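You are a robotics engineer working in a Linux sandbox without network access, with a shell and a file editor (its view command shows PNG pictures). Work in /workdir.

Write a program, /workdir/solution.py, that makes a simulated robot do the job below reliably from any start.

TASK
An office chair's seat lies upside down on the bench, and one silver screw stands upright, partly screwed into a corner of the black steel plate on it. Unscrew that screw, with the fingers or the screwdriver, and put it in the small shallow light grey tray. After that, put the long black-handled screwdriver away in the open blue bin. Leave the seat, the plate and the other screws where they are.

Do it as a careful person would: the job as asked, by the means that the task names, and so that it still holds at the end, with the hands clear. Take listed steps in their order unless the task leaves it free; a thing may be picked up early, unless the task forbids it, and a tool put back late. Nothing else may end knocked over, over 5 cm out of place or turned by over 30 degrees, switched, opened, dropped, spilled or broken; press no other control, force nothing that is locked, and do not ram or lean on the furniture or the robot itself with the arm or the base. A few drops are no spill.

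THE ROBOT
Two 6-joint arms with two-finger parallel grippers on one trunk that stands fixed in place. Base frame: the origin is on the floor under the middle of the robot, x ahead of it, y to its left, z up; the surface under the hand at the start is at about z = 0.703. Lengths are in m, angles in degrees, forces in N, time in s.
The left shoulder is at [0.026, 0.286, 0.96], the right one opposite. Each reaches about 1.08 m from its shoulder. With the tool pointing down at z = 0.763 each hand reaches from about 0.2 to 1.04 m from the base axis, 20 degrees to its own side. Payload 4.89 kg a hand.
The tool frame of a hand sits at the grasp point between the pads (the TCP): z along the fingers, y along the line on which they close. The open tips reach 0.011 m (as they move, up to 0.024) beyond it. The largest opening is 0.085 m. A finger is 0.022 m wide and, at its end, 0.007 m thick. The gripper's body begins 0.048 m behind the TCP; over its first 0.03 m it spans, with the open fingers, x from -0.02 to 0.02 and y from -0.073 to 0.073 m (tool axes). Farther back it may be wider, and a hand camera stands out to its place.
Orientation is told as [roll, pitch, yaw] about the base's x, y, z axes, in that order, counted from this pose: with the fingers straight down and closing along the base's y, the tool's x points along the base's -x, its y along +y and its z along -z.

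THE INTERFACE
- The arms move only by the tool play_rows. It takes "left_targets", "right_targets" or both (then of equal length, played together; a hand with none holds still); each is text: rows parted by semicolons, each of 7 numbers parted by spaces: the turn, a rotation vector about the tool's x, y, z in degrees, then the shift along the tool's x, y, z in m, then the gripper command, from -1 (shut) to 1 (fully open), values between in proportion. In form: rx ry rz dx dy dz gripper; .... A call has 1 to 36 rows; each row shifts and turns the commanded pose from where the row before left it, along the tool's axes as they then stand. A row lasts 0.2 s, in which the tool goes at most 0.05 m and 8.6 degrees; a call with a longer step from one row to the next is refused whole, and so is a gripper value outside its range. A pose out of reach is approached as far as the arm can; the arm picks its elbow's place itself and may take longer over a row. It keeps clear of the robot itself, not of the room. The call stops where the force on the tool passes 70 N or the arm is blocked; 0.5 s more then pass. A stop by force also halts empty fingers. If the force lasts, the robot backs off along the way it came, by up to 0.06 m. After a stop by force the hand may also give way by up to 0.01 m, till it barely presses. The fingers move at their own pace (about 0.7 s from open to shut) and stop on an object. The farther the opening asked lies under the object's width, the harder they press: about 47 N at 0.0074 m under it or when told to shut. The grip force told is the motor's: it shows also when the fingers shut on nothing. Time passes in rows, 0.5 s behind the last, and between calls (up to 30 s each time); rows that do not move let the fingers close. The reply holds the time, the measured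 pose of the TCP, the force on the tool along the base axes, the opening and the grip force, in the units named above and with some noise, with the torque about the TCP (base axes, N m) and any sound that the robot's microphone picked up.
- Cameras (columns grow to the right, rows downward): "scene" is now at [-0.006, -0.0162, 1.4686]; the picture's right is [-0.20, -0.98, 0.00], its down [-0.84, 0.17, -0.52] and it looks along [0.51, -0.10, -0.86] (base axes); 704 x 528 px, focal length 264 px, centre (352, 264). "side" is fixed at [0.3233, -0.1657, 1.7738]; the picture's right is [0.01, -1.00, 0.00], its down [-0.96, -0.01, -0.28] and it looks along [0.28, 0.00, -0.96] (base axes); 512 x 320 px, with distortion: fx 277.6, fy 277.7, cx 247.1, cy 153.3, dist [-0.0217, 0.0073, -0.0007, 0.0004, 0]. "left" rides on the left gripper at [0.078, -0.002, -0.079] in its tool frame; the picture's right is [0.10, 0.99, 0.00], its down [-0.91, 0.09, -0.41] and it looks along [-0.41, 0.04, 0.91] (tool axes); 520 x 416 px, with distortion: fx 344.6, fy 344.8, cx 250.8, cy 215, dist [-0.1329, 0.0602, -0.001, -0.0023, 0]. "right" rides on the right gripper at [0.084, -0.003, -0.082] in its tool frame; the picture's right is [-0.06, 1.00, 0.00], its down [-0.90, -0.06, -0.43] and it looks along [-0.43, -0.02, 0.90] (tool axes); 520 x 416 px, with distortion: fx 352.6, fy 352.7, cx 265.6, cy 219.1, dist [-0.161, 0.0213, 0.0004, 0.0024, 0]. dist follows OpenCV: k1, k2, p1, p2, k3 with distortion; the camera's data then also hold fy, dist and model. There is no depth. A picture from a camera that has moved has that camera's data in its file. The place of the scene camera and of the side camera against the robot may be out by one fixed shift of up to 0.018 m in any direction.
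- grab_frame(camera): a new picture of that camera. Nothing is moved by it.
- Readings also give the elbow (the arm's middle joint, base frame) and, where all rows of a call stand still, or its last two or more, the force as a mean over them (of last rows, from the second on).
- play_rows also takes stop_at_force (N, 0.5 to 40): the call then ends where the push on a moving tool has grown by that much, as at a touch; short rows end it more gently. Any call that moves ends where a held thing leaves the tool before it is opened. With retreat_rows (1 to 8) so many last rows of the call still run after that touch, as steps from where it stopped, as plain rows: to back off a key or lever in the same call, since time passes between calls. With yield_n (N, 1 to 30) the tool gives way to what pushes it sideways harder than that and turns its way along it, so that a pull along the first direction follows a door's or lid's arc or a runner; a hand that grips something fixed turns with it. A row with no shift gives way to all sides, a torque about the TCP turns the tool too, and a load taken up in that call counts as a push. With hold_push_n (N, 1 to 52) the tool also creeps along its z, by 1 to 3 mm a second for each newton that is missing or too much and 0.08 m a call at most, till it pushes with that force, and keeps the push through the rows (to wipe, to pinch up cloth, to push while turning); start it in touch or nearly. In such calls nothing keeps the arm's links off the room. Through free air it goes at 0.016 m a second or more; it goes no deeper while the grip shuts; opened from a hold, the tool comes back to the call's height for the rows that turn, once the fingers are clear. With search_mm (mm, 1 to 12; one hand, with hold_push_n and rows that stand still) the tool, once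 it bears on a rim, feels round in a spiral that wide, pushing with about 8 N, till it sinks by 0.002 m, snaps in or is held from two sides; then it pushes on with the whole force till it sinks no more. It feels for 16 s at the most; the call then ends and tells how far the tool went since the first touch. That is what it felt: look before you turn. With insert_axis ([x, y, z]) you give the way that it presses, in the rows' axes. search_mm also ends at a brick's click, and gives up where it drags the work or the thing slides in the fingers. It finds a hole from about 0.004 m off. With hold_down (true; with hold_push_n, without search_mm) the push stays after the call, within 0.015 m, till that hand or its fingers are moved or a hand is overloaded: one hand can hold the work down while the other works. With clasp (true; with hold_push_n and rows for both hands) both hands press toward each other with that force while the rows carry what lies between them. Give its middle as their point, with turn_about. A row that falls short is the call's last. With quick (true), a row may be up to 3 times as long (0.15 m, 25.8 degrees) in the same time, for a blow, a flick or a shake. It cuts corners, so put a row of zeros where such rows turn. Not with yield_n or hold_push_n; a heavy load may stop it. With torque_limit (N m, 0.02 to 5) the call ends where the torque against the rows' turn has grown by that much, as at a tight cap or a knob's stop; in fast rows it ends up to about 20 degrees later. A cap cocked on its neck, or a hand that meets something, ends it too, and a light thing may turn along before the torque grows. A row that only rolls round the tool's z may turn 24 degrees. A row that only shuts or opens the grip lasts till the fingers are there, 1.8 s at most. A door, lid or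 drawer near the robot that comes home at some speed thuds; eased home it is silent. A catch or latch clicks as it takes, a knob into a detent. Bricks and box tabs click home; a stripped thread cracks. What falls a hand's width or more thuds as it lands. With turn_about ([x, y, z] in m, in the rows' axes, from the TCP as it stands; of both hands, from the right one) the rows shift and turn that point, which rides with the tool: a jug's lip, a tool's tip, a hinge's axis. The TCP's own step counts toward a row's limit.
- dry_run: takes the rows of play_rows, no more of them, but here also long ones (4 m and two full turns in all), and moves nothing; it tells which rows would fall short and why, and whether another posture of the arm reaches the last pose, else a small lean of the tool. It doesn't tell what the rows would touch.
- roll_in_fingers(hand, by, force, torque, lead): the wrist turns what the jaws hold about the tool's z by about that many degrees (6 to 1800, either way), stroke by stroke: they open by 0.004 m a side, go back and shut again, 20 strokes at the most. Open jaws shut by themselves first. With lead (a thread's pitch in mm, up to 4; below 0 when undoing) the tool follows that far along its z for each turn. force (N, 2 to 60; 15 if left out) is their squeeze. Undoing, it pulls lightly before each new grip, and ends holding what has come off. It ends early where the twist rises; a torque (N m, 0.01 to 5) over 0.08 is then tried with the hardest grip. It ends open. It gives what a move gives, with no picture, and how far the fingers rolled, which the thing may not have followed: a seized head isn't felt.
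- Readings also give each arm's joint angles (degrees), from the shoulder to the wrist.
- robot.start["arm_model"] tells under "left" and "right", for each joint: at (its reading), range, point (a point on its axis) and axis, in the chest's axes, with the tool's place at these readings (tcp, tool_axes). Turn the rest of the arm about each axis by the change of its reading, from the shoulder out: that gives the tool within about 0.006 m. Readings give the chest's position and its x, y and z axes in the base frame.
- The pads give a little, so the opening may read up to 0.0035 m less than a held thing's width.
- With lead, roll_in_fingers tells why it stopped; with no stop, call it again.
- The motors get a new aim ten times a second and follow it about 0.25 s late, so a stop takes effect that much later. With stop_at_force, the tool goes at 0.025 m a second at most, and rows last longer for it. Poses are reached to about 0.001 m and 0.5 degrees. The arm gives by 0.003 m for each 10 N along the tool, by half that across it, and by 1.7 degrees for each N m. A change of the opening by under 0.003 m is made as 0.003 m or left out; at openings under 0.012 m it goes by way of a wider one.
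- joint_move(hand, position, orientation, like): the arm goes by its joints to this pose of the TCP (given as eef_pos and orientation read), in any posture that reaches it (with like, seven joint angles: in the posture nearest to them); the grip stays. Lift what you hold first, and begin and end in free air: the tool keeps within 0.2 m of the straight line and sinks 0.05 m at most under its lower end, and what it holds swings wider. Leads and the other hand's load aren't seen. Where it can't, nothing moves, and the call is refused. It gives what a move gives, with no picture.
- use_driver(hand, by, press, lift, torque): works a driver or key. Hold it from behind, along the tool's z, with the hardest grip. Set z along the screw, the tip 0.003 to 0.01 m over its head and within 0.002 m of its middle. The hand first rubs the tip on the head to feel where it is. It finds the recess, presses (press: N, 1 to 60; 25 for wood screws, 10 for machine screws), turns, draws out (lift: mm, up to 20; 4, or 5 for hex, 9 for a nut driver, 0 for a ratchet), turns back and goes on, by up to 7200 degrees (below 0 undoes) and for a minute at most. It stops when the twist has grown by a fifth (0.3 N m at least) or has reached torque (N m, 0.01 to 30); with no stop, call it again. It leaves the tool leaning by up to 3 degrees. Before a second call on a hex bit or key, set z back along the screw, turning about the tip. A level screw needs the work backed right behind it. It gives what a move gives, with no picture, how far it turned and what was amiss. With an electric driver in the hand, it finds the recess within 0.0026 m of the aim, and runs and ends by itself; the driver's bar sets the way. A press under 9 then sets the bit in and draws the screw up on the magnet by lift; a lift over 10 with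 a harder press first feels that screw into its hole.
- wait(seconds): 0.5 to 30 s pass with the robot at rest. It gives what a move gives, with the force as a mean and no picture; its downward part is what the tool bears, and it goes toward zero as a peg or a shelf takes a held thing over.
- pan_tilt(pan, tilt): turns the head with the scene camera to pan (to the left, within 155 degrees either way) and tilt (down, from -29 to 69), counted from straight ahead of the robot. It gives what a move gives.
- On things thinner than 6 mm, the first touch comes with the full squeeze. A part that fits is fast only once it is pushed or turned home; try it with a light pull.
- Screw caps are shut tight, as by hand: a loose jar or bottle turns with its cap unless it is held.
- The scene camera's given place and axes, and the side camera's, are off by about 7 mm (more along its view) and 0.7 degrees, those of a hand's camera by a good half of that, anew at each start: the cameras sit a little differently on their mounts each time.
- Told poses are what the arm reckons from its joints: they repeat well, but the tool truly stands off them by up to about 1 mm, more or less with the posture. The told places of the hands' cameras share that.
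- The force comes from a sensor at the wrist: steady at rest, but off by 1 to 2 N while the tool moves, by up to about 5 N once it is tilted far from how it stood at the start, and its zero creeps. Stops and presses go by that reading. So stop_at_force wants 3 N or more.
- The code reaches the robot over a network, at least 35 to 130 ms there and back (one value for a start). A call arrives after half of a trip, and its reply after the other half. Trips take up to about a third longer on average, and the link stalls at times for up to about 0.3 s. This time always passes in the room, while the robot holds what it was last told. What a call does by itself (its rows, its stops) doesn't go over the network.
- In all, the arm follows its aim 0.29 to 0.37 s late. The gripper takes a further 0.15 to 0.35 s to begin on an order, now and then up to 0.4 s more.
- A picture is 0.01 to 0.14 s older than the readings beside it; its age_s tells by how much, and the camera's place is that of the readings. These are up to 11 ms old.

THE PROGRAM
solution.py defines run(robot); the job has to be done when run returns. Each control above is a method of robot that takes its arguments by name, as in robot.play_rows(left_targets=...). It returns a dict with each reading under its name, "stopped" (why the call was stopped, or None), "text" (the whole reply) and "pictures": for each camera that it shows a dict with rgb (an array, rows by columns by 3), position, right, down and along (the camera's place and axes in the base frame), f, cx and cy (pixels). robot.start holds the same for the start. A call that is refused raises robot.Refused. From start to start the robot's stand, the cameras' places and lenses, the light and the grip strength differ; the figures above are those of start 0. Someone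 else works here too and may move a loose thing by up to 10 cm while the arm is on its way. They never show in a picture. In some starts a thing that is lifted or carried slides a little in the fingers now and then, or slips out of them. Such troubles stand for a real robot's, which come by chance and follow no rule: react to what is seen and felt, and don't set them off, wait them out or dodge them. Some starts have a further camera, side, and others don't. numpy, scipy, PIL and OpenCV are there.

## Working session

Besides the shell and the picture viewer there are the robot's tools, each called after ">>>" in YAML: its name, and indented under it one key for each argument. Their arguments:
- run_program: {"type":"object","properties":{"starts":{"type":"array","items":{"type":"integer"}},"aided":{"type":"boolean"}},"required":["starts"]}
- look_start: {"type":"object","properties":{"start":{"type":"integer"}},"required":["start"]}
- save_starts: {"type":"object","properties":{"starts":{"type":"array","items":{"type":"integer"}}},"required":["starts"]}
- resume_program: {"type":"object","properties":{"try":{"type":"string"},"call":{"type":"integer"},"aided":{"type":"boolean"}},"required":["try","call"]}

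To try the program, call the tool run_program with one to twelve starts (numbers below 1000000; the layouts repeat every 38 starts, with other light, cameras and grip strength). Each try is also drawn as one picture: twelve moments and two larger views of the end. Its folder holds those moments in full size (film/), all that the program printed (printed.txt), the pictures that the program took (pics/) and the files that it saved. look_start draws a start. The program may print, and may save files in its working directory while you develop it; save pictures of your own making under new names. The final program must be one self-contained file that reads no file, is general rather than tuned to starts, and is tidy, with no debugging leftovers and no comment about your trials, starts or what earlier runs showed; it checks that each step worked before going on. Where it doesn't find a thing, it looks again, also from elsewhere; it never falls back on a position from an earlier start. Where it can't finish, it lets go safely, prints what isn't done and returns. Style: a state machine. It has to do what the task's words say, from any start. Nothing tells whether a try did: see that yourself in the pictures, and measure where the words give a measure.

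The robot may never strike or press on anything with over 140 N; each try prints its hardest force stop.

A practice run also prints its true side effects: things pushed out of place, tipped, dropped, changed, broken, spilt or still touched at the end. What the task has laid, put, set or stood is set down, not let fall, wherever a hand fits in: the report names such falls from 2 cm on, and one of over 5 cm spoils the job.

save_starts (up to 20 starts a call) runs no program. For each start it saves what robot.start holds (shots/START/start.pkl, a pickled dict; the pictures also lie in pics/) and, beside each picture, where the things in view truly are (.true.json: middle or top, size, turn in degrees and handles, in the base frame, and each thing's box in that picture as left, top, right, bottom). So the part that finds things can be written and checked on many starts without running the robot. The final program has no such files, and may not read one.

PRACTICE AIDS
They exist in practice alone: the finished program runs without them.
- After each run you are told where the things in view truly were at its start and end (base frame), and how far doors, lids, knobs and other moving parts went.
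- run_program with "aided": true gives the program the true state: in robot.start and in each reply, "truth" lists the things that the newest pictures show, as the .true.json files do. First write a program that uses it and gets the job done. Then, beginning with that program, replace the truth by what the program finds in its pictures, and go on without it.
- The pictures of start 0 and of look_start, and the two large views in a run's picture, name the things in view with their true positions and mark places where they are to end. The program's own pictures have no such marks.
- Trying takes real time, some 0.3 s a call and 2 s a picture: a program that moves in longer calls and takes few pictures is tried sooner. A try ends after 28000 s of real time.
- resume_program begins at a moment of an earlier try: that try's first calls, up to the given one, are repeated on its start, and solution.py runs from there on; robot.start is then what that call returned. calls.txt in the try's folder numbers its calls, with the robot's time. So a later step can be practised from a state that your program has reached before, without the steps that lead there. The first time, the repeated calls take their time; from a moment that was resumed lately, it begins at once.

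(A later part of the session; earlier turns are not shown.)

```bash
cd /workdir/dev; wc -l src/*.py; cat src/00_head.py src/10_geom.py src/20_cam.py
```

```text
   20 src/00_head.py
   67 src/10_geom.py
  160 src/20_cam.py
  250 src/30_see.py
  122 src/40_arm.py
   56 src/50_plan.py
  425 src/60_job.py
 1100 total
"""Unscrews the upright screw from a chair seat's plate, lays it in the tray and stows the screwdriver in the bin.

Everything is located with the hand cameras, whose mounts are calibrated on the way from matching picture features.
Lengths are in m, angles in degrees and forces in N. A pose is a pair (position, rotation matrix) in the base frame.
"""
import contextlib
import itertools
from collections import Counter, namedtuple

import cv2
import numpy as np
from scipy.optimize import least_squares
from scipy.spatial import cKDTree
from scipy.spatial.transform import Rotation

UP = np.array([0.0, 0.0, 1.0])
FINGERS_DOWN = np.diag([-1.0, 1.0, -1.0])
FULL_OPENING = 0.085
FINGERTIP = 0.024


# ---------------------------------------------------------------- geometry

def unit(vectors):
    return vectors / np.maximum(np.linalg.norm(vectors, axis=-1, keepdims=True), 1e-12)


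def turn(vector):
    return Rotation.from_rotvec(vector, degrees=True).as_matrix()


def turn_between(start, end):
    return Rotation.from_matrix(start.T @ end).as_rotvec(degrees=True)


def heading(yaw):
    yaw = np.radians(yaw)
    return np.stack([np.cos(yaw), np.sin(yaw), np.zeros_like(yaw)], axis=-1)


def yaw_of(vector):
    return np.degrees(np.arctan2(vector[1], vector[0]))


def nearest_half_turn(yaw, to=0.0):
    return (yaw - to + 90) % 180 - 90 + to


def attitude(yaw, lean=0.0, roll=0.0):
    """Tool axes with the camera looking along yaw; lean swings the fingertips ahead, roll to the left."""
    return turn([0, 0, yaw]) @ turn([0, -lean, 0]) @ turn([roll, 0, 0]) @ FINGERS_DOWN


def raised(pose, height):
    return pose[0] + height * UP, pose[1]


def plane(centre, half, cell, yaw=0.0):
    """A level square grid of points; its columns run along yaw and its rows to the left of that."""
    steps = np.arange(-round(half / cell), round(half / cell) + 1) * cell
    return centre + steps[None, :, None] * heading(yaw) + steps[:, None, None] * heading(yaw + 90)


def placed(balls, pose):
    """Balls (x, y, z, radius) given in a pose's own frame, moved into the frame that the pose is given in."""
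    return np.c_[balls[:, :3] @ pose[1].T + pose[0], balls[:, 3]]


def finger_balls(opening, side):
    """One finger and its linkage as balls in the tool frame."""
    swing = np.arccos((opening / 2 - 0.0057) / 0.0575)
    pivot = np.array([0.0132, -0.077]) + 0.0575 * np.array([np.cos(swing), np.sin(swing)])
    knuckle = np.array([0.0306, -0.083]) + 0.0317 * np.array([np.cos(swing - 0.99), np.sin(swing - 0.99)])
    half = [(0.009, y, z, 0.0065) for y, z in np.linspace(knuckle, pivot + [0.018, -0.0065], 4)]
    half += [(0.008, opening / 2 + 0.004, pivot[1] + rise, 0.004) for rise in (0.005, 0.023, 0.041)]
    half += [(0.012, 0.0132, -0.07, 0.008)]
    return np.vstack([np.array(half) * [front, side, 1, 1] for front in (-1, 1)])


def hand_balls(opening):
    """The fingers, the gripper's body and its camera as balls in the tool frame."""
    camera = [(0.084 + 0.0091 * a - 0.0041 * c, 0.01 * b, -0.093 + 0.0041 * a + 0.0091 * c, 0.006)
              for a, b, c in itertools.product((-1, 1), repeat=3)]
    body = [(0, 0, -0.10, 0.04), (0, 0, -0.14, 0.042), (0, 0, -0.18, 0.045), (0.06, 0, -0.115, 0.008),
            (-0.045, 0, -0.12, 0.015)]
    return np.vstack([finger_balls(opening, -1), finger_balls(opening, 1), camera, body])


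# ---------------------------------------------------------------- cameras

class View:
    """One hand-camera picture. Pixels that the hand or its load hide hold NaN."""

    def __init__(self, camera, picture, screens):
        self.camera = camera
        self.told_origin = np.array(picture["position"], float)
        self.told_axes = np.array([picture["right"], picture["down"], picture["along"]], float)
        self.lens = np.array([[picture["f"], 0, picture["cx"]],
                              [0, picture.get("fy", picture["f"]), picture["cy"]], [0, 0, 1]], float)
        self.distortion = np.array(picture.get("dist", np.zeros(5)), float)
        self.rgb = np.array(picture["rgb"], np.float32)
        grey = (16 * np.sqrt(brightness(self.rgb))).astype(np.uint8)
        visible = np.ones(grey.shape, np.uint8)
        for balls in screens:
            shell = balls[:, None, :3] + (balls[:, None, 3:] + 0.003) * np.r_[np.eye(3), -np.eye(3)]
            cv2.fillConvexPoly(visible, cv2.convexHull(self.pixels(shell).reshape(-1, 2).astype(np.int32)), 0)
        self.rgb[visible == 0] = np.nan
        sift = cv2.SIFT_create(1200, contrastThreshold=0.012)
        spots, self.descriptors = sift.detectAndCompute(grey, cv2.erode(visible, np.ones((25, 25), np.uint8)))
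        self.sights = np.zeros((0, 3))
        if spots:
            flat = cv2.undistortPoints(np.array([[spot.pt] for spot in spots]), self.lens, self.distortion)[:, 0]
            self.sights = unit(np.c_[flat, np.ones(len(flat))])

    @property
    def origin(self):
        return self.told_origin + self.camera.mount[:3] @ self.told_axes

    def pixels(self, points):
        local = (points - self.origin) @ (turn(self.camera.mount[3:]) @ self.told_axes).T
        x, y = np.moveaxis(local[..., :2] / np.maximum(local[..., 2:], 0.005), -1, 0)
        k1, k2, p1, p2, k3 = self.distortion
        r2 = np.minimum(x * x + y * y, 2.0)
        radial = 1 + r2 * (k1 + r2 * (k2 + r2 * k3)) + np.clip(2 * p1 * y + 2 * p2 * x, -0.05, 0.05)
        return np.stack([x * radial + p2 * r2, y * radial + p1 * r2], -1) * self.lens.diagonal()[:2] + self.lens[:2, 2]

    def colours(self, points):
        """What the picture shows at a 2-D array of points."""
        return cv2.remap(self.rgb, self.pixels(points).astype(np.float32), None, cv2.INTER_LINEAR,
                         borderMode=cv2.BORDER_CONSTANT, borderValue=[np.nan] * 3)


class Camera:
    """A hand camera: its pictures, the correction to its told mount, and the points that it has triangulated."""

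    MOUNT_SPREAD = np.array([0.004, 0.004, 0.005, 0.4, 0.4, 0.4])

    def __init__(self):
        self.views = []
        self.matches = []
        self.mount = np.zeros(6)
        self.cloud = np.zeros((0, 3))

    def add(self, picture, screens):
        view = View(self, picture, screens)
        for index, earlier in list(enumerate(self.views))[-8:]:
            if min(len(view.sights), len(earlier.sights)) < 2:
                continue
            for best, second in cv2.BFMatcher().knnMatch(view.descriptors, earlier.descriptors, 2):
                if best.distance < 0.7 * second.distance:
                    self.matches.append([[len(self.views), *view.sights[best.queryIdx]],
                                         [index, *earlier.sights[best.trainIdx]]])
        self.views.append(view)
        return view

    def crossings(self, matches, mount):
        """For each pair of matched sight lines: how far they miss each other, where they meet, and at what sine."""
        index = matches[..., 0].astype(int)
        axes = np.array([view.told_axes for view in self.views])
        origins = (np.array([view.told_origin for view in self.views]) + mount[:3] @ axes)[index]
        rays = np.einsum("npi,npij->npj", matches[..., 1:], (turn(mount[3:]) @ axes)[index])
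        normal, baseline = np.cross(rays[:, 0], rays[:, 1]), origins[:, 1] - origins[:, 0]
        sine = np.linalg.norm(normal, axis=1) + 1e-9
        distance = (np.cross(baseline, rays[:, 1]) * normal).sum(1) / sine ** 2
        return (baseline * normal).sum(1) / sine, origins[:, 0] + distance[:, None] * rays[:, 0], sine * (distance > 0.1)

    def calibrate(self):
        """Corrects the mount so that the sight lines to matched features meet."""
        matches = np.array(self.matches).reshape(-1, 2, 4)
        miss, _, sine = self.crossings(matches, self.mount)
        matches = matches[(np.abs(miss) < 0.015) & (sine > 0.08)]
        if len(matches) < 30:
            return
        pair = (matches[:, 0, 0] * len(self.views) + matches[:, 1, 0]).astype(int)
        weight = 2 * np.minimum(1, np.sqrt(15 / np.bincount(pair)[pair]))

        def errors(mount, tolerance):
            return np.r_[weight * np.arctan(self.crossings(matches, mount)[0] / tolerance), mount / self.MOUNT_SPREAD]

        for tolerance in (0.004, 0.001):
            self.mount = least_squares(errors, self.mount, x_scale=self.MOUNT_SPREAD, args=(tolerance,)).x
        miss, points, sine = self.crossings(matches, self.mount)
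        self.cloud = points[(np.abs(miss) < 0.001) & (sine > 0.2)]


def brightness(rgb):
    return rgb.mean(-1)


def whiteness(rgb):
    return np.sqrt(rgb.min(-1))


def warmth(rgb):
    return (rgb[..., 0] + rgb[..., 1]) / 2 - rgb[..., 2]


def blueness(rgb):
    return rgb[..., 2] - rgb[..., 0]


def fused(layers, share, least=1):
    """The value that ranks at this share among the layers that see each cell; NaN where fewer than least do."""
    ranked = np.sort(layers, axis=0)
    count = np.isfinite(ranked).sum(0)
    value = np.take_along_axis(ranked, (share * np.maximum(count - 1, 0)).astype(int)[None], 0)[0]
    return np.where(count >= least, value, np.nan)


def blurred(image, sigma):
    """Gaussian blur that leaves out unseen cells."""
    seen = np.isfinite(image).astype(np.float32)
    total, weight = (cv2.GaussianBlur(layer, (0, 0), sigma) for layer in (np.nan_to_num(image), seen))
    return np.where(weight > 0.3, total / np.maximum(weight, 0.3), np.nan)


def fit_outline(views, shade, outline, guess, spread, searches):
    """Moves a model until its outline lies where shade falls off outward in the pictures.

    outline(parameters) gives points and their level outward normals. Returns the parameters, and the share of the
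    visible outline that ended on an edge.
    """
    guess, spread = np.array(guess, float), np.array(spread, float)
    parameters = guess
    for search in searches:
        points, normals = outline(parameters)
        steps = np.linspace(-search, search, 33)
        shades = np.array([shade(view.colours(points[:, None] + steps[:, None] * normals[:, None])) for view in views])
        fall = (shades[..., :-2] - shades[..., 2:]) * np.exp(-(steps[1:-1] / search) ** 2)
        seen_by, index = np.nonzero(np.isfinite(fall).all(-1))
        if len(index) < len(points) / 4:
            return parameters, 0.0
        fall = fall[seen_by, index]
        edge = points[index] + steps[1:-1][fall.argmax(1), None] * normals[index]
        weight = np.clip(fall.max(1) / (np.percentile(fall.max(1), 60) + 1e-9), 0, 1)
        origins = np.array([view.origin for view in views])[seen_by]
        across = unit(np.cross(edge - origins, np.cross(UP, normals[index])))

        def misses(trial):
            return ((outline(trial)[0][index] - edge) * across).sum(1)

        def errors(trial):
            return np.r_[weight * np.arcsinh(misses(trial) * 8 / search), (trial - guess) / spread]

        parameters = least_squares(errors, parameters, x_scale=spread).x
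    return parameters, np.mean((np.abs(misses(parameters)) < search / 3) & (weight > 0.3))
```

```bash
cd /workdir/dev; cat src/30_see.py
```

```text
# ---------------------------------------------------------------- finding things

BENCH_ABOUT = 0.70
BENCH_MIDDLE = np.array([0.65, 0.0])
THREAD_PITCH = 0.001
SCREW_LENGTH, HEAD_RADIUS, HEAD_DOME = 0.029, 0.0067, 0.002
TRAY_SIZE = (0.10, 0.13, 0.022)
TRAY_DEPTH = 0.018
BIN_SIZE = (0.235, 0.15, 0.125)
BIN_LIP = 0.53
# The screwdriver's radius from its tip to its butt, counted from its middle.
DRIVER_PROFILE = np.array([(-0.106, 0.0025), (-0.004, 0.0025), (-0.002, 0.0085), (0.02, 0.0085), (0.052, 0.016),
                           (0.075, 0.017), (0.102, 0.016), (0.109, 0.011), (0.111, 0.0)])
DRIVER_REST = 0.014

# An open box: the middle of its rim, the yaw of its length, and its size at the rim.
Box = namedtuple("Box", "top yaw length width")


def densest_level(cloud, low, high):
    """The height between low and high at which most points lie, or None if too few do."""
    heights = cloud[(cloud[:, 2] > low) & (cloud[:, 2] < high), 2]
    level = max(np.arange(low, high, 0.001), key=lambda z: np.sum(np.abs(heights - z) < 0.003))
    heights = heights[np.abs(heights - level) < 0.004]
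    return np.median(heights) if len(heights) >= 8 else None


def peaks(score, count, apart):
    """The cells of the highest peaks, best first."""
    score = np.nan_to_num(score, nan=-9.0).astype(np.float32)
    rows, columns = np.nonzero(score == cv2.dilate(score, np.ones((apart, apart), np.uint8)))
    return [(rows[k], columns[k]) for k in np.argsort(-score[rows, columns])[:count]]


def around(image, radius):
    """The image's values at twelve places on a circle round each cell."""
    return np.array([np.roll(image, shift, (0, 1))
                     for shift in np.round(radius * heading(np.arange(0, 360, 30))[:, :2]).astype(int)])


def find_upright_screws(views, cloud, seat):
    """Likely screw heads, best first: small bright discs that stand above the seat at the edge of something black."""
    cell, found = 0.0015, []
    fabric = cloud[np.abs(cloud[:, 2] - seat) < 0.004]
    for rise in np.arange(0.014, 0.032, 0.004):
        grid = plane(np.median(fabric, axis=0) + rise * UP, 0.3, cell)
        colours = np.array([view.colours(grid) for view in views])
        light = fused(brightness(colours), 0.2, least=3)
        tint = fused(warmth(colours), 0.3, least=3)
        ring = around(blurred(light, 0.002 / cell), 0.012 / cell)
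        black = np.sort(around(blurred(light, 0.005 / cell), 0.03 / cell), axis=0)
        warm = blurred(tint, 0.003 / cell) - around(blurred(tint, 0.003 / cell), 0.013 / cell).mean(0)
        disc = blurred(light, 0.003 / cell)
        score = (np.log((disc + 10) / (ring.max(0) / 2 + ring.mean(0) / 2 + 10)) + np.clip(warm / (disc + 20), -1, 0.1) * 3
                 + np.minimum(np.log((black[8] + 10) / (black[2] + 10)), 0.6))
        on_seat = cKDTree(fabric[:, :2]).query(grid[::8, ::8, :2], k=[15])[0][..., 0] < 0.15
        score[~np.kron(on_seat, np.ones((8, 8), bool))[:len(score), :len(score)]] = np.nan
        found += [(score[peak], grid[peak]) for peak in peaks(score, 4, 15)]
    found.sort(key=lambda item: -item[0])
    return [(score, head) for k, (score, head) in enumerate(found)
            if all(np.linalg.norm(head - better) > 0.025 for _, better in found[:k])]


def slopes(image):
    """The image's gradient as complex numbers."""
    down, right = np.gradient(image)
    return np.nan_to_num(right + 1j * down)


def plate_diagonal(views, head, seat):
    """The yaw that halves the plate's corner, pointing inward from the screw."""
    foot, yaws = np.r_[head[:2], seat + 0.005], np.arange(0, 360, 5)
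    ring = foot + heading(yaws)[:, None] * np.linspace(0.022, 0.04, 8)[:, None]
    light = fused([brightness(view.colours(ring)).mean(1) for view in views], 0.5)
    dark = light < (np.nanpercentile(light, 10) + np.nanpercentile(light, 80)) / 2
    inward = yaws[np.argmax(np.maximum(0, np.cos(np.radians(yaws[:, None] - yaws))) @ dark)]
    edges = slopes(blurred(np.sqrt(fused([brightness(view.colours(plane(foot, 0.07, 0.001))) for view in views], 0.5)), 1.5))
    diagonal = np.angle(np.sum(edges ** 4 / (np.abs(edges) ** 2 + 1e-9)), deg=True) / 4 + 45
    return (inward + np.clip((diagonal - inward + 45) % 90 - 45, -15, 15) + 180) % 360 - 180


def fit_screw_head(views, head):
    """The middle of the screw head's rim, and the share of that rim that was seen."""
    normals = heading(np.arange(0, 360, 10))
    return fit_outline(views, lambda rgb: np.sqrt(np.abs(brightness(rgb) + 2 * warmth(rgb))),
                       lambda centre: (centre + HEAD_RADIUS * normals, normals), head, [0.01] * 3, (0.005, 0.003, 0.002))


def rectangles(mask, grid):
    """For each patch of the mask, the box that encloses it and the share of that box that it fills."""
    cell = np.linalg.norm(grid[0, 1] - grid[0, 0])
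    mask = cv2.morphologyEx(mask.astype(np.uint8), cv2.MORPH_OPEN, np.ones((3, 3), np.uint8))
    for contour in cv2.findContours(mask, cv2.RETR_EXTERNAL, cv2.CHAIN_APPROX_SIMPLE)[0]:
        middle, (length, width), yaw = cv2.minAreaRect(contour)
        if length < width:
            length, width, yaw = width, length, yaw + 90
        if width * cell > 0.05:
            box = Box(grid[0, 0] + cell * np.r_[middle, 0], nearest_half_turn(yaw), length * cell, width * cell)
            yield box, cv2.contourArea(contour) / (length * width)


def fit_box(views, shade, box, spread, searches, dip=0.0):
    """Fits a box's rim, whose near side lies lower by dip. Returns the box and the share of the rim that was seen."""
    along = np.tile(np.linspace(-0.38, 0.38, 14), 4)
    ahead, left = heading(np.repeat([0, 90, 180, 270], 14)).T[:2].round()

    def outline(parameters):
        yaw, length, width = parameters[3:]
        points = np.c_[(ahead / 2 + left * along) * length, (left / 2 + ahead * along) * width, -dip * (ahead < 0)]
        axes = turn(yaw * UP).T
        return parameters[:3] + points @ axes, np.c_[ahead, left] @ axes[:2]

    found, seen = fit_outline(views, shade, outline, [*box.top, *box[1:]], spread, searches)
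    return Box(found[:3], *found[3:]), seen


def find_tray(views, centre, half, bench):
    """The tray: a light rectangle of its size at the height of its rim."""
    grid = plane(np.r_[centre[:2], bench + TRAY_SIZE[2]], half, 0.003)
    light = fused([view.colours(grid).min(-1) for view in views], 0.34)
    for threshold in np.nanpercentile(light, 99.7) * np.arange(0.8, 0.29, -0.07):
        for box, filled in rectangles(light > threshold, grid):
            if filled > 0.85 and np.allclose([box.width, box.length], TRAY_SIZE[:2], rtol=0.15):
                box = Box(box.top, nearest_half_turn(box.yaw + 90), *TRAY_SIZE[:2])
                tray, seen = fit_box(views, whiteness, box, (0.02, 0.02, 0.002, 10, 0.005, 0.005), (0.015, 0.005))
                if seen > 0.6:
                    return tray
    return None


def tray_contents(view, tray):
    """A millimetre grid over the tray's floor, and which of its cells something covers."""
    grid = plane(tray.top - TRAY_DEPTH * UP + 0.004 * UP, 0.07, 0.001, tray.yaw)
    blue = np.nan_to_num(blurred(view.colours(grid)[..., 2], 1), nan=255)
    floor = cv2.morphologyEx(blue, cv2.MORPH_CLOSE, np.ones((15, 15), np.uint8))
    return grid, (blue < 0.8 * floor) & (depth_inside(tray, grid) > 0.012)


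def depth_inside(box, points):
    """How far within the box's sides the points lie."""
    local = np.abs((points - box.top) @ turn(box.yaw * UP))
    return np.minimum(box.length / 2 - local[..., 0], box.width / 2 - local[..., 1])


def find_bin(views, centre, half, bench):
    """The bin, roughly: a blue rectangle of about its size."""
    grid = plane(np.r_[centre[:2], bench + 0.9 * BIN_SIZE[2]], half, 0.004)
    blue = blurred(fused([blueness(view.colours(grid)) for view in views], 0.2), 1)
    usual, bluest = np.nanpercentile(blue, [35, 99.5])
    for share in (0.4, 0.25, 0.55):
        for box, filled in rectangles(blue > usual + share * max(bluest - usual, 40), grid):
            if filled > 0.75 and np.allclose([box.length, box.width], BIN_SIZE[:2], rtol=0.3):
                return box
    return None


def driver_outline():
    """Points on the screwdriver's outline and ribs in its own frame, and the way that each edge faces (complex)."""
    profile = DRIVER_PROFILE @ [1, 1j]
    edges = [(point, (end - start) * 1j) for start, end in zip(profile, profile[1:])
             for point in np.linspace(start, end, int(abs(end - start) / 0.002) + 4)[1:-1]]
    edges += [(along + 1j * across, 1) for along in np.arange(0.06, 0.088, 0.002) for across in (0.002, 0.007)]
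    points, facing = np.r_[edges, np.conj(edges)].T
    return points, facing / np.abs(facing)


def find_driver(views, centre, half, floor):
    """The best match of the screwdriver's edges above this floor: its score, its middle and the yaw to its butt."""
    cell = 0.001
    grid = plane(np.r_[centre[:2], floor + DRIVER_REST], half, cell)
    field, count = 0, 0
    for view in views:
        light = blurred(np.sqrt(brightness(view.colours(grid))), 0.8)
        edges = slopes(light)
        field, count = field + edges ** 2 / (np.abs(edges) ** 2 + 0.12 ** 2), count + np.isfinite(light)
    field = field / np.maximum(count, min(len(views), 2))
    field = np.dstack([field.real, field.imag]).astype(np.float32)
    points, facing = driver_outline()
    coarse = cv2.GaussianBlur(field, (0, 0), 1.5)[::3, ::3]
    fine = cv2.GaussianBlur(field, (0, 0), 0.7)

    def sweep(yaw):
        spin = np.exp(1j * np.radians(yaw))
        template, cells = np.zeros((81, 81), complex), np.round(points * spin / (3 * cell)) + 40 + 40j
        np.add.at(template, (cells.imag.astype(int), cells.real.astype(int)), (facing * spin) ** 2)
        score = sum(cv2.filter2D(coarse[..., k], -1, part, borderType=cv2.BORDER_CONSTANT)
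                    for k, part in enumerate((template.real, template.imag)))
        _, best, _, (column, row) = cv2.minMaxLoc(score)
        return best, 3 * (column + 1j * row), yaw

    def refine(_, place, yaw):
        along, across, yaws = (axis.ravel() for axis in np.mgrid[-9:9.1, -3:3.1:0.5, yaw - 3:yaw + 3.1:0.5])
        spin = np.exp(1j * np.radians(yaws))[:, None]
        places = place + (along + 1j * across)[:, None] * spin
        cells = (places + points * spin / cell).astype(np.complex64)
        seen = cv2.remap(fine, cells.real.copy(), cells.imag.copy(), cv2.INTER_LINEAR) @ [1, -1j]
        score = (seen * (facing * spin) ** 2).real.mean(1)
        best = score.argmax()
        return score[best], grid[0, 0] + cell * np.r_[places[best].real, places[best].imag, 0], yaws[best]

    starts = sorted(map(sweep, range(-180, 180, 3)), key=lambda start: -start[0])[:6]
    return max(itertools.starmap(refine, starts), key=lambda match: match[0])


def changes(pairs, grid, shade):
    """How much the shade has risen at each cell between pictures taken from the same places."""
    rises = []
    for before, after in pairs:
        old, new = before.colours(grid), after.colours(grid)
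        exposure = np.nanmedian((before.rgb + 1) / (after.rgb + 1), axis=(0, 1))
        rises.append(blurred(shade(new * exposure - old), 1))
    return fused(rises, 0.4, least=2)


def find_fallen_screws(pairs, floors):
    """Places, best first, where something small and warm in tint has appeared."""
    cell, found = 0.002, []
    for floor in floors:
        grid = plane(np.r_[BENCH_MIDDLE, floor + 0.004], 0.55, cell)
        gain = blurred(changes(pairs, grid, lambda rgb: warmth(rgb) + 0.3 * np.abs(brightness(rgb))), 1.5)
        score = gain - np.nan_to_num(np.abs(around(gain, 0.03 / cell))).max(0)
        found += [(score[peak], grid[peak]) for peak in peaks(score, 3, 15)]
    return sorted(found, key=lambda item: -item[0])


def fit_lying_screw(views, place):
    """The head and the tip of a screw that lies near this place, or None."""
    cell, best = 0.0005, None
    for rise in np.arange(-0.004, 0.02, 0.002):
        grid = plane(place + rise * UP, 0.045, cell)
        tint = blurred(fused([warmth(view.colours(grid)) for view in views], 0, least=2), 1.5)
        tint = np.nan_to_num(tint - np.nanmedian(tint))
        count, labels = cv2.connectedComponents((tint > max(0.4 * tint[50:-50, 50:-50].max(), 4)).astype(np.uint8))
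        for label in range(1, count):
            points = grid[labels == label]
            if np.linalg.norm((points.mean(0) - place)[:2]) < 0.022 and 0.6e-4 < len(points) * cell ** 2 < 4e-4:
                if best is None or tint[labels == label].sum() > best[0]:
                    best = tint[labels == label].sum(), points
    if best is None:
        return None
    middle = best[1].mean(0)
    axis, sideways = np.linalg.svd(best[1] - middle, full_matrices=False)[2][:2]
    along, across = (best[1] - middle) @ axis, (best[1] - middle) @ sideways
    if not 0.6 < np.ptp(along) / SCREW_LENGTH < 1.4:
        return None
    centre = (along.min() + along.max()) / 2
    to_head = axis * np.sign((along - centre) @ across ** 2) * SCREW_LENGTH / 2
    return middle + centre * axis + 0.8 * to_head, middle + centre * axis - to_head
```

```bash
cd /workdir/dev; cat src/40_arm.py src/50_plan.py; cat rec.py mk.py rd.py
```

```text
# ---------------------------------------------------------------- arms

class Slipped(Exception):
    """What the hand carried has left it."""


class Hindered(Exception):
    """Something was in the way of a move that should have been free."""


class Arm:
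    """One arm with its gripper and camera."""

    def __init__(self, robot, side):
        self.robot, self.side = robot, side
        self.mirror = 1 if side == "left" else -1
        self.base = np.array([0.06, 0.42 * self.mirror, 0.96])
        self.camera = Camera()
        self.reading = robot.start
        self.aim = self.pose
        self.aimed_opening = min(self.opening, FULL_OPENING)
        self.load = []

    @property
    def pose(self):
        angles = Rotation.from_euler("xyz", self.reading[self.side + "_orientation"], degrees=True)
        return np.array(self.reading[self.side + "_eef_pos"], float), angles.as_matrix() @ FINGERS_DOWN

    @property
    def height(self):
        return self.pose[0][2]

    @property
    def opening(self):
        return self.reading[self.side + "_opening"]

    def wrist(self, pose):
        """The middles of the two wrist joints behind the tool, and the forearm's end in the shoulder's plane."""
        outer = pose[0] - 0.242 * pose[1][:, 2]
        span = outer - self.base
        offset = -0.134 * self.mirror
        sideways = heading(yaw_of(span) - np.degrees(np.arcsin(offset / max(np.hypot(*span[:2]), 0.2))) + 90)
        inner = outer - 0.1 * unit(np.cross(pose[1][:, 2], sideways))
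        return np.array([outer, inner, inner - offset * sideways])

    def reaches(self, pose):
        return np.linalg.norm(self.wrist(pose)[2] - self.base) < 0.808

    def within_reach(self, pose, pivot=None):
        """The pose, leant outward about the pivot as far as the arm's length makes necessary."""
        pivot = pose[0] if pivot is None else pivot
        hinge = unit(np.cross(pose[0] - self.base, UP))
        for angle in range(45):
            lean = turn(hinge * angle)
            leant = pivot + lean @ (pose[0] - pivot), lean @ pose[1]
            if self.reaches(leant):
                break
        return leant

    def play(self, steps, **options):
        """Plays the steps as rows and tells whether they were stopped."""
        grip = np.clip(2 * self.aimed_opening / FULL_OPENING - 1, -1, 1)
        rows = [" ".join(f"{value:.5f}" for value in (*step, grip)) for step in steps]
        for first in range(0, len(rows), 36):
            self.reading = self.robot.play_rows(**{self.side + "_targets": "; ".join(rows[first:first + 36])}, **options)
            if self.reading["stopped"]:
                self.aim = self.pose
                return True
        return False

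    def feel(self, *poses, force=None, stride=0.04):
        """Goes through the poses in straight lines until it meets that force, and tells whether it was stopped."""
        steps = []
        for pose in poses:
            shift, spin = pose[0] - self.aim[0], turn_between(self.aim[1], pose[1])
            count = int(max(np.linalg.norm(shift) / stride, np.linalg.norm(spin) / 8)) + 1
            steps += [(*spin / count, *shift @ self.aim[1] @ turn(spin * k / count) / count) for k in range(count)]
            self.aim = pose
        stopped = self.play(steps + [np.zeros(6)], **({"stop_at_force": force} if force else {}))
        if self.load or not self.grips():
            # Rows are relative, so the reckoned aim is drawn back toward the reading whenever the hand is free.
            position, axes = self.pose
            self.aim = (self.aim[0] + position) / 2, axes @ turn(turn_between(axes, self.aim[1]) / 2)
        if self.load and stopped:
            self.play([np.zeros(6)] * 2)
        if self.load and not self.grips():
            self.load = []
            raise Slipped
        return stopped

    def move(self, *poses, careful=False):
        if self.feel(*poses, force=8 if careful else None):
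            raise Hindered

    def travel(self, pose, height):
        """Goes to the pose, crossing over at no less than this height."""
        over = [self.within_reach(raised(end, height - end[0][2])) for end in (self.aim, pose) if end[0][2] < height]
        self.move(*over, pose)

    def set_jaws(self, opening):
        if abs(opening - self.aimed_opening) > 0.0005:
            self.aimed_opening = opening
            self.play([np.zeros(6)])

    def grips(self):
        return self.opening > self.aimed_opening + 0.0015

    def release(self):
        self.load = []
        self.set_jaws(min(self.opening + 0.008, FULL_OPENING))

    def viewpoint(self, target, distance, yaw, lean=0.0):
        axes = attitude(yaw, lean)
        sight = np.array([0.08, 0, -0.08]) + distance * np.array([-0.38, 0, 0.925])
        return self.within_reach((target - axes @ sight, axes), target)

    def picture(self):
        screens = [finger_balls(self.opening, -1), finger_balls(self.opening, 1), *self.load]
        picture = self.robot.grab_frame(camera=self.side)["pictures"][self.side]
        return self.camera.add(picture, [placed(balls, self.pose) for balls in screens])


# ---------------------------------------------------------------- planning

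DRIVER_BALLS = np.array([(along, 0, 0, radius) for along, radius in
                         ((-0.106, 0.003), (-0.06, 0.003), (0, 0.009), (0.04, 0.014), (0.07, 0.018), (0.092, 0.018))])


def inverse(pose):
    return -pose[0] @ pose[1], pose[1].T


def rim_posts(box):
    """A box's walls as posts (x, y, top, radius)."""
    corners = np.array([(1, 1, 0), (-1, 1, 0), (-1, -1, 0), (1, -1, 0)]) * [box.length / 2, box.width / 2, 0]
    points = np.linspace(corners, np.roll(corners, 1, 0), 20).reshape(-1, 3)
    return np.c_[box.top + points @ turn(box.yaw * UP).T, np.zeros(len(points))]


def clearance(balls, posts):
    """The least gap between balls and upright posts."""
    offset = balls[:, None, :3] - posts[:, :3]
    offset[..., 2] = np.maximum(offset[..., 2], 0)
    return (np.linalg.norm(offset, axis=-1) - balls[:, 3:] - posts[:, 3]).min(initial=1.0)


def bin_gaps(points, radius, length, width, height):
    """Gaps from balls to the bin's sides, back with its ledge, low front and floor; the origin is under its middle."""
    x, y, z = points[..., 0], np.abs(points[..., 1]), points[..., 2]
    wall = np.interp(z, [0, height], [0.0075, 0.0035]) - 2 * np.maximum(0, z - radius - height - 0.002)
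    ledge = np.interp(z + radius, [height - 0.06, height - 0.03], [0, 0.012])
    front = np.maximum(length / 2 - wall + x, np.minimum(z - BIN_LIP * height, width / 2 - 0.016 - y))
    return np.stack([width / 2 - wall - y, length / 2 - wall - ledge - x, front, z + 0.005]) - radius


def plan_insertion(box, bench, driver, opening):
    """Tool poses that lower the screwdriver, given by its pose in the tool frame, slantwise into the narrow bin."""
    tool = inverse(driver)
    balls = np.vstack([placed(hand_balls(opening + 0.005), tool), DRIVER_BALLS])
    heights = 0.023 + 0.0125 * np.arange(12)[::-1]

    def poses(path):
        return np.c_[path[:, :2], heights], Rotation.from_euler("xyz", 10 * path[:, 2:]).as_matrix()

    def costs(flat):
        path = flat.reshape(-1, 5)
        middles, axes = poses(path)
        points = np.einsum("nij,kj->nki", axes, balls[:, :3]) + middles[:, None]
        gaps = bin_gaps(points, balls[:, 3], box.length, box.width, box.top[2] - bench)
        nearness = np.sqrt((np.logaddexp(0, -gaps / 0.003) ** 2).sum((0, 2)))
        return np.r_[2 * nearness, 25 * np.diff(path, axis=0).ravel(), 1.5 * path[:, 2:4].ravel(), 30 * path[-1, 3]]

    slant = np.radians(nearest_half_turn(25, to=-yaw_of(-tool[1][:, 0])))
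    path = least_squares(costs, np.tile([0, 0, 0, 0, slant / 10], len(heights)), max_nfev=40).x.reshape(-1, 5)
    frame, foot = turn(box.yaw * UP), np.r_[box.top[:2], bench]
    return [(foot + frame @ (middle + axes @ tool[0]), frame @ axes @ tool[1]) for middle, axes in zip(*poses(path))]



import pickle as _pk, contextlib as _cl, traceback as _tb
class _Rec:
    def __init__(s,r): s.r=r;s.start=r.start;s.Refused=r.Refused;s.log=[('start',{},r.start)];s.T=list(r.start.get('truth',[]));s.seen={};s.hook=None
    def __getattr__(s,n):
        def f(**k):
            if s.hook: s.hook(s,n,k)
            x=getattr(s.r,n)(**k);s.log.append((n,k,x));s.T[:0]=x.get('truth',[])
            if 'heard' in x.get('text',''): print('HEARD',[l for l in x['text'].split('\n') if 'heard' in l],x.get('time'))
            if x.get('stopped'): print('  stop',len(s.log)-1,x['stopped'][:90],k.get('stop_at_force'))
            for t in x.get('truth',[]):
                if t['name'] in('screw tray','blue parts bin','long cross-head screwdriver') and 'time' in x:
                    o=s.seen.get(t['name'],t['centre']);s.seen[t['name']]=t['centre']
                    if np.linalg.norm(np.subtract(o,t['centre']))>.004 and ('driver' not in t['name'] or x.get('left_gripper_force',9)+x.get('right_gripper_force',9)<3): print('MOVED',t['name'],o,t['centre'],x['time'],x.get('left_eef_pos'),len(s.log)-1)
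            return x
        return f
    def find(s,n,c=lambda x:True): return next((x for x in s.T if n in x['name'] and c(x)),None)
def dbg(job,*a):
    r=job.robot;print('[%d %.0fs]'%(len(r.log)-1,job.arm.reading['time']),*[('%.4f'%x if isinstance(x,float) else str(x).replace('np.float64','').replace('np.float32','').replace('array','')) for x in a])
    r.state=a[0] if a[0] in dir(job) else r.__dict__.get('state');r.job=job
_run=run
def run(robot):
    np.set_printoptions(precision=4,suppress=True,linewidth=200)
    r=_Rec(robot);r.hook=globals().get('_hook')
    try:
        with open('out.txt','w') as f,_cl.redirect_stdout(f):
            try: _run(r)
            except Exception: _tb.print_exc(file=f)
    finally: _pk.dump(r.log,open('rec.pkl','wb'))
    print(open('out.txt').read().strip().split('\n')[-1][:200])
import glob,sys,re
src=''.join(open(f).read() for f in sorted(glob.glob('/workdir/dev/src/[0-9]*.py'))).rstrip('\n')+'\n'
open('/workdir/dev/final.py','w').write(src)
if sys.argv[1:]==['clean']: open('/workdir/solution.py','w').write(re.sub(r'(?m)^ *dbg\(.*\n','',src))
elif sys.argv[1:]: open('/workdir/solution.py','w').write(src+''.join(open('/workdir/dev/'+t).read() for t in sys.argv[1:]))
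import glob,pickle,sys,time
sys.path.insert(0,'/workdir/dev')
from m import grid,save,lab,gam
import final
from final import *
def recs(pat='*'): return sorted(glob.glob(f'/workdir/runs/{pat}_start*/rec.pkl'))
def name(f): return f.split('/')[-2].replace('start','')
def show(im,g=.7): return gam(np.nan_to_num(im).clip(0,255),g)
class Stub:
    def __init__(s,start): s.start=start
    def grab_frame(s,camera): return s.next
def load(f,n=99,side='left',cal=True):
    log=pickle.load(open(f,'rb'));r=Stub(log[0][2]);a=Arm(r,side);T=list(r.start.get('truth',[]))
    for i,(nm,k,x) in enumerate(log[1:]):
        T=list(x.get('truth',[]))+T
        if nm=='grab_frame':
            if k['camera']==side and len(a.camera.views)<n: r.next=x;v=a.picture();v.T=T;v.pose=a.pose;v.call=i+1;v.opening=a.opening
        elif side+'_eef_pos' in x: a.reading=x
    if cal: a.camera.calibrate()
    return a,T
def tf(T,n,c=lambda x:True): return next((x for x in T if n in x['name'] and c(x)),None)
```

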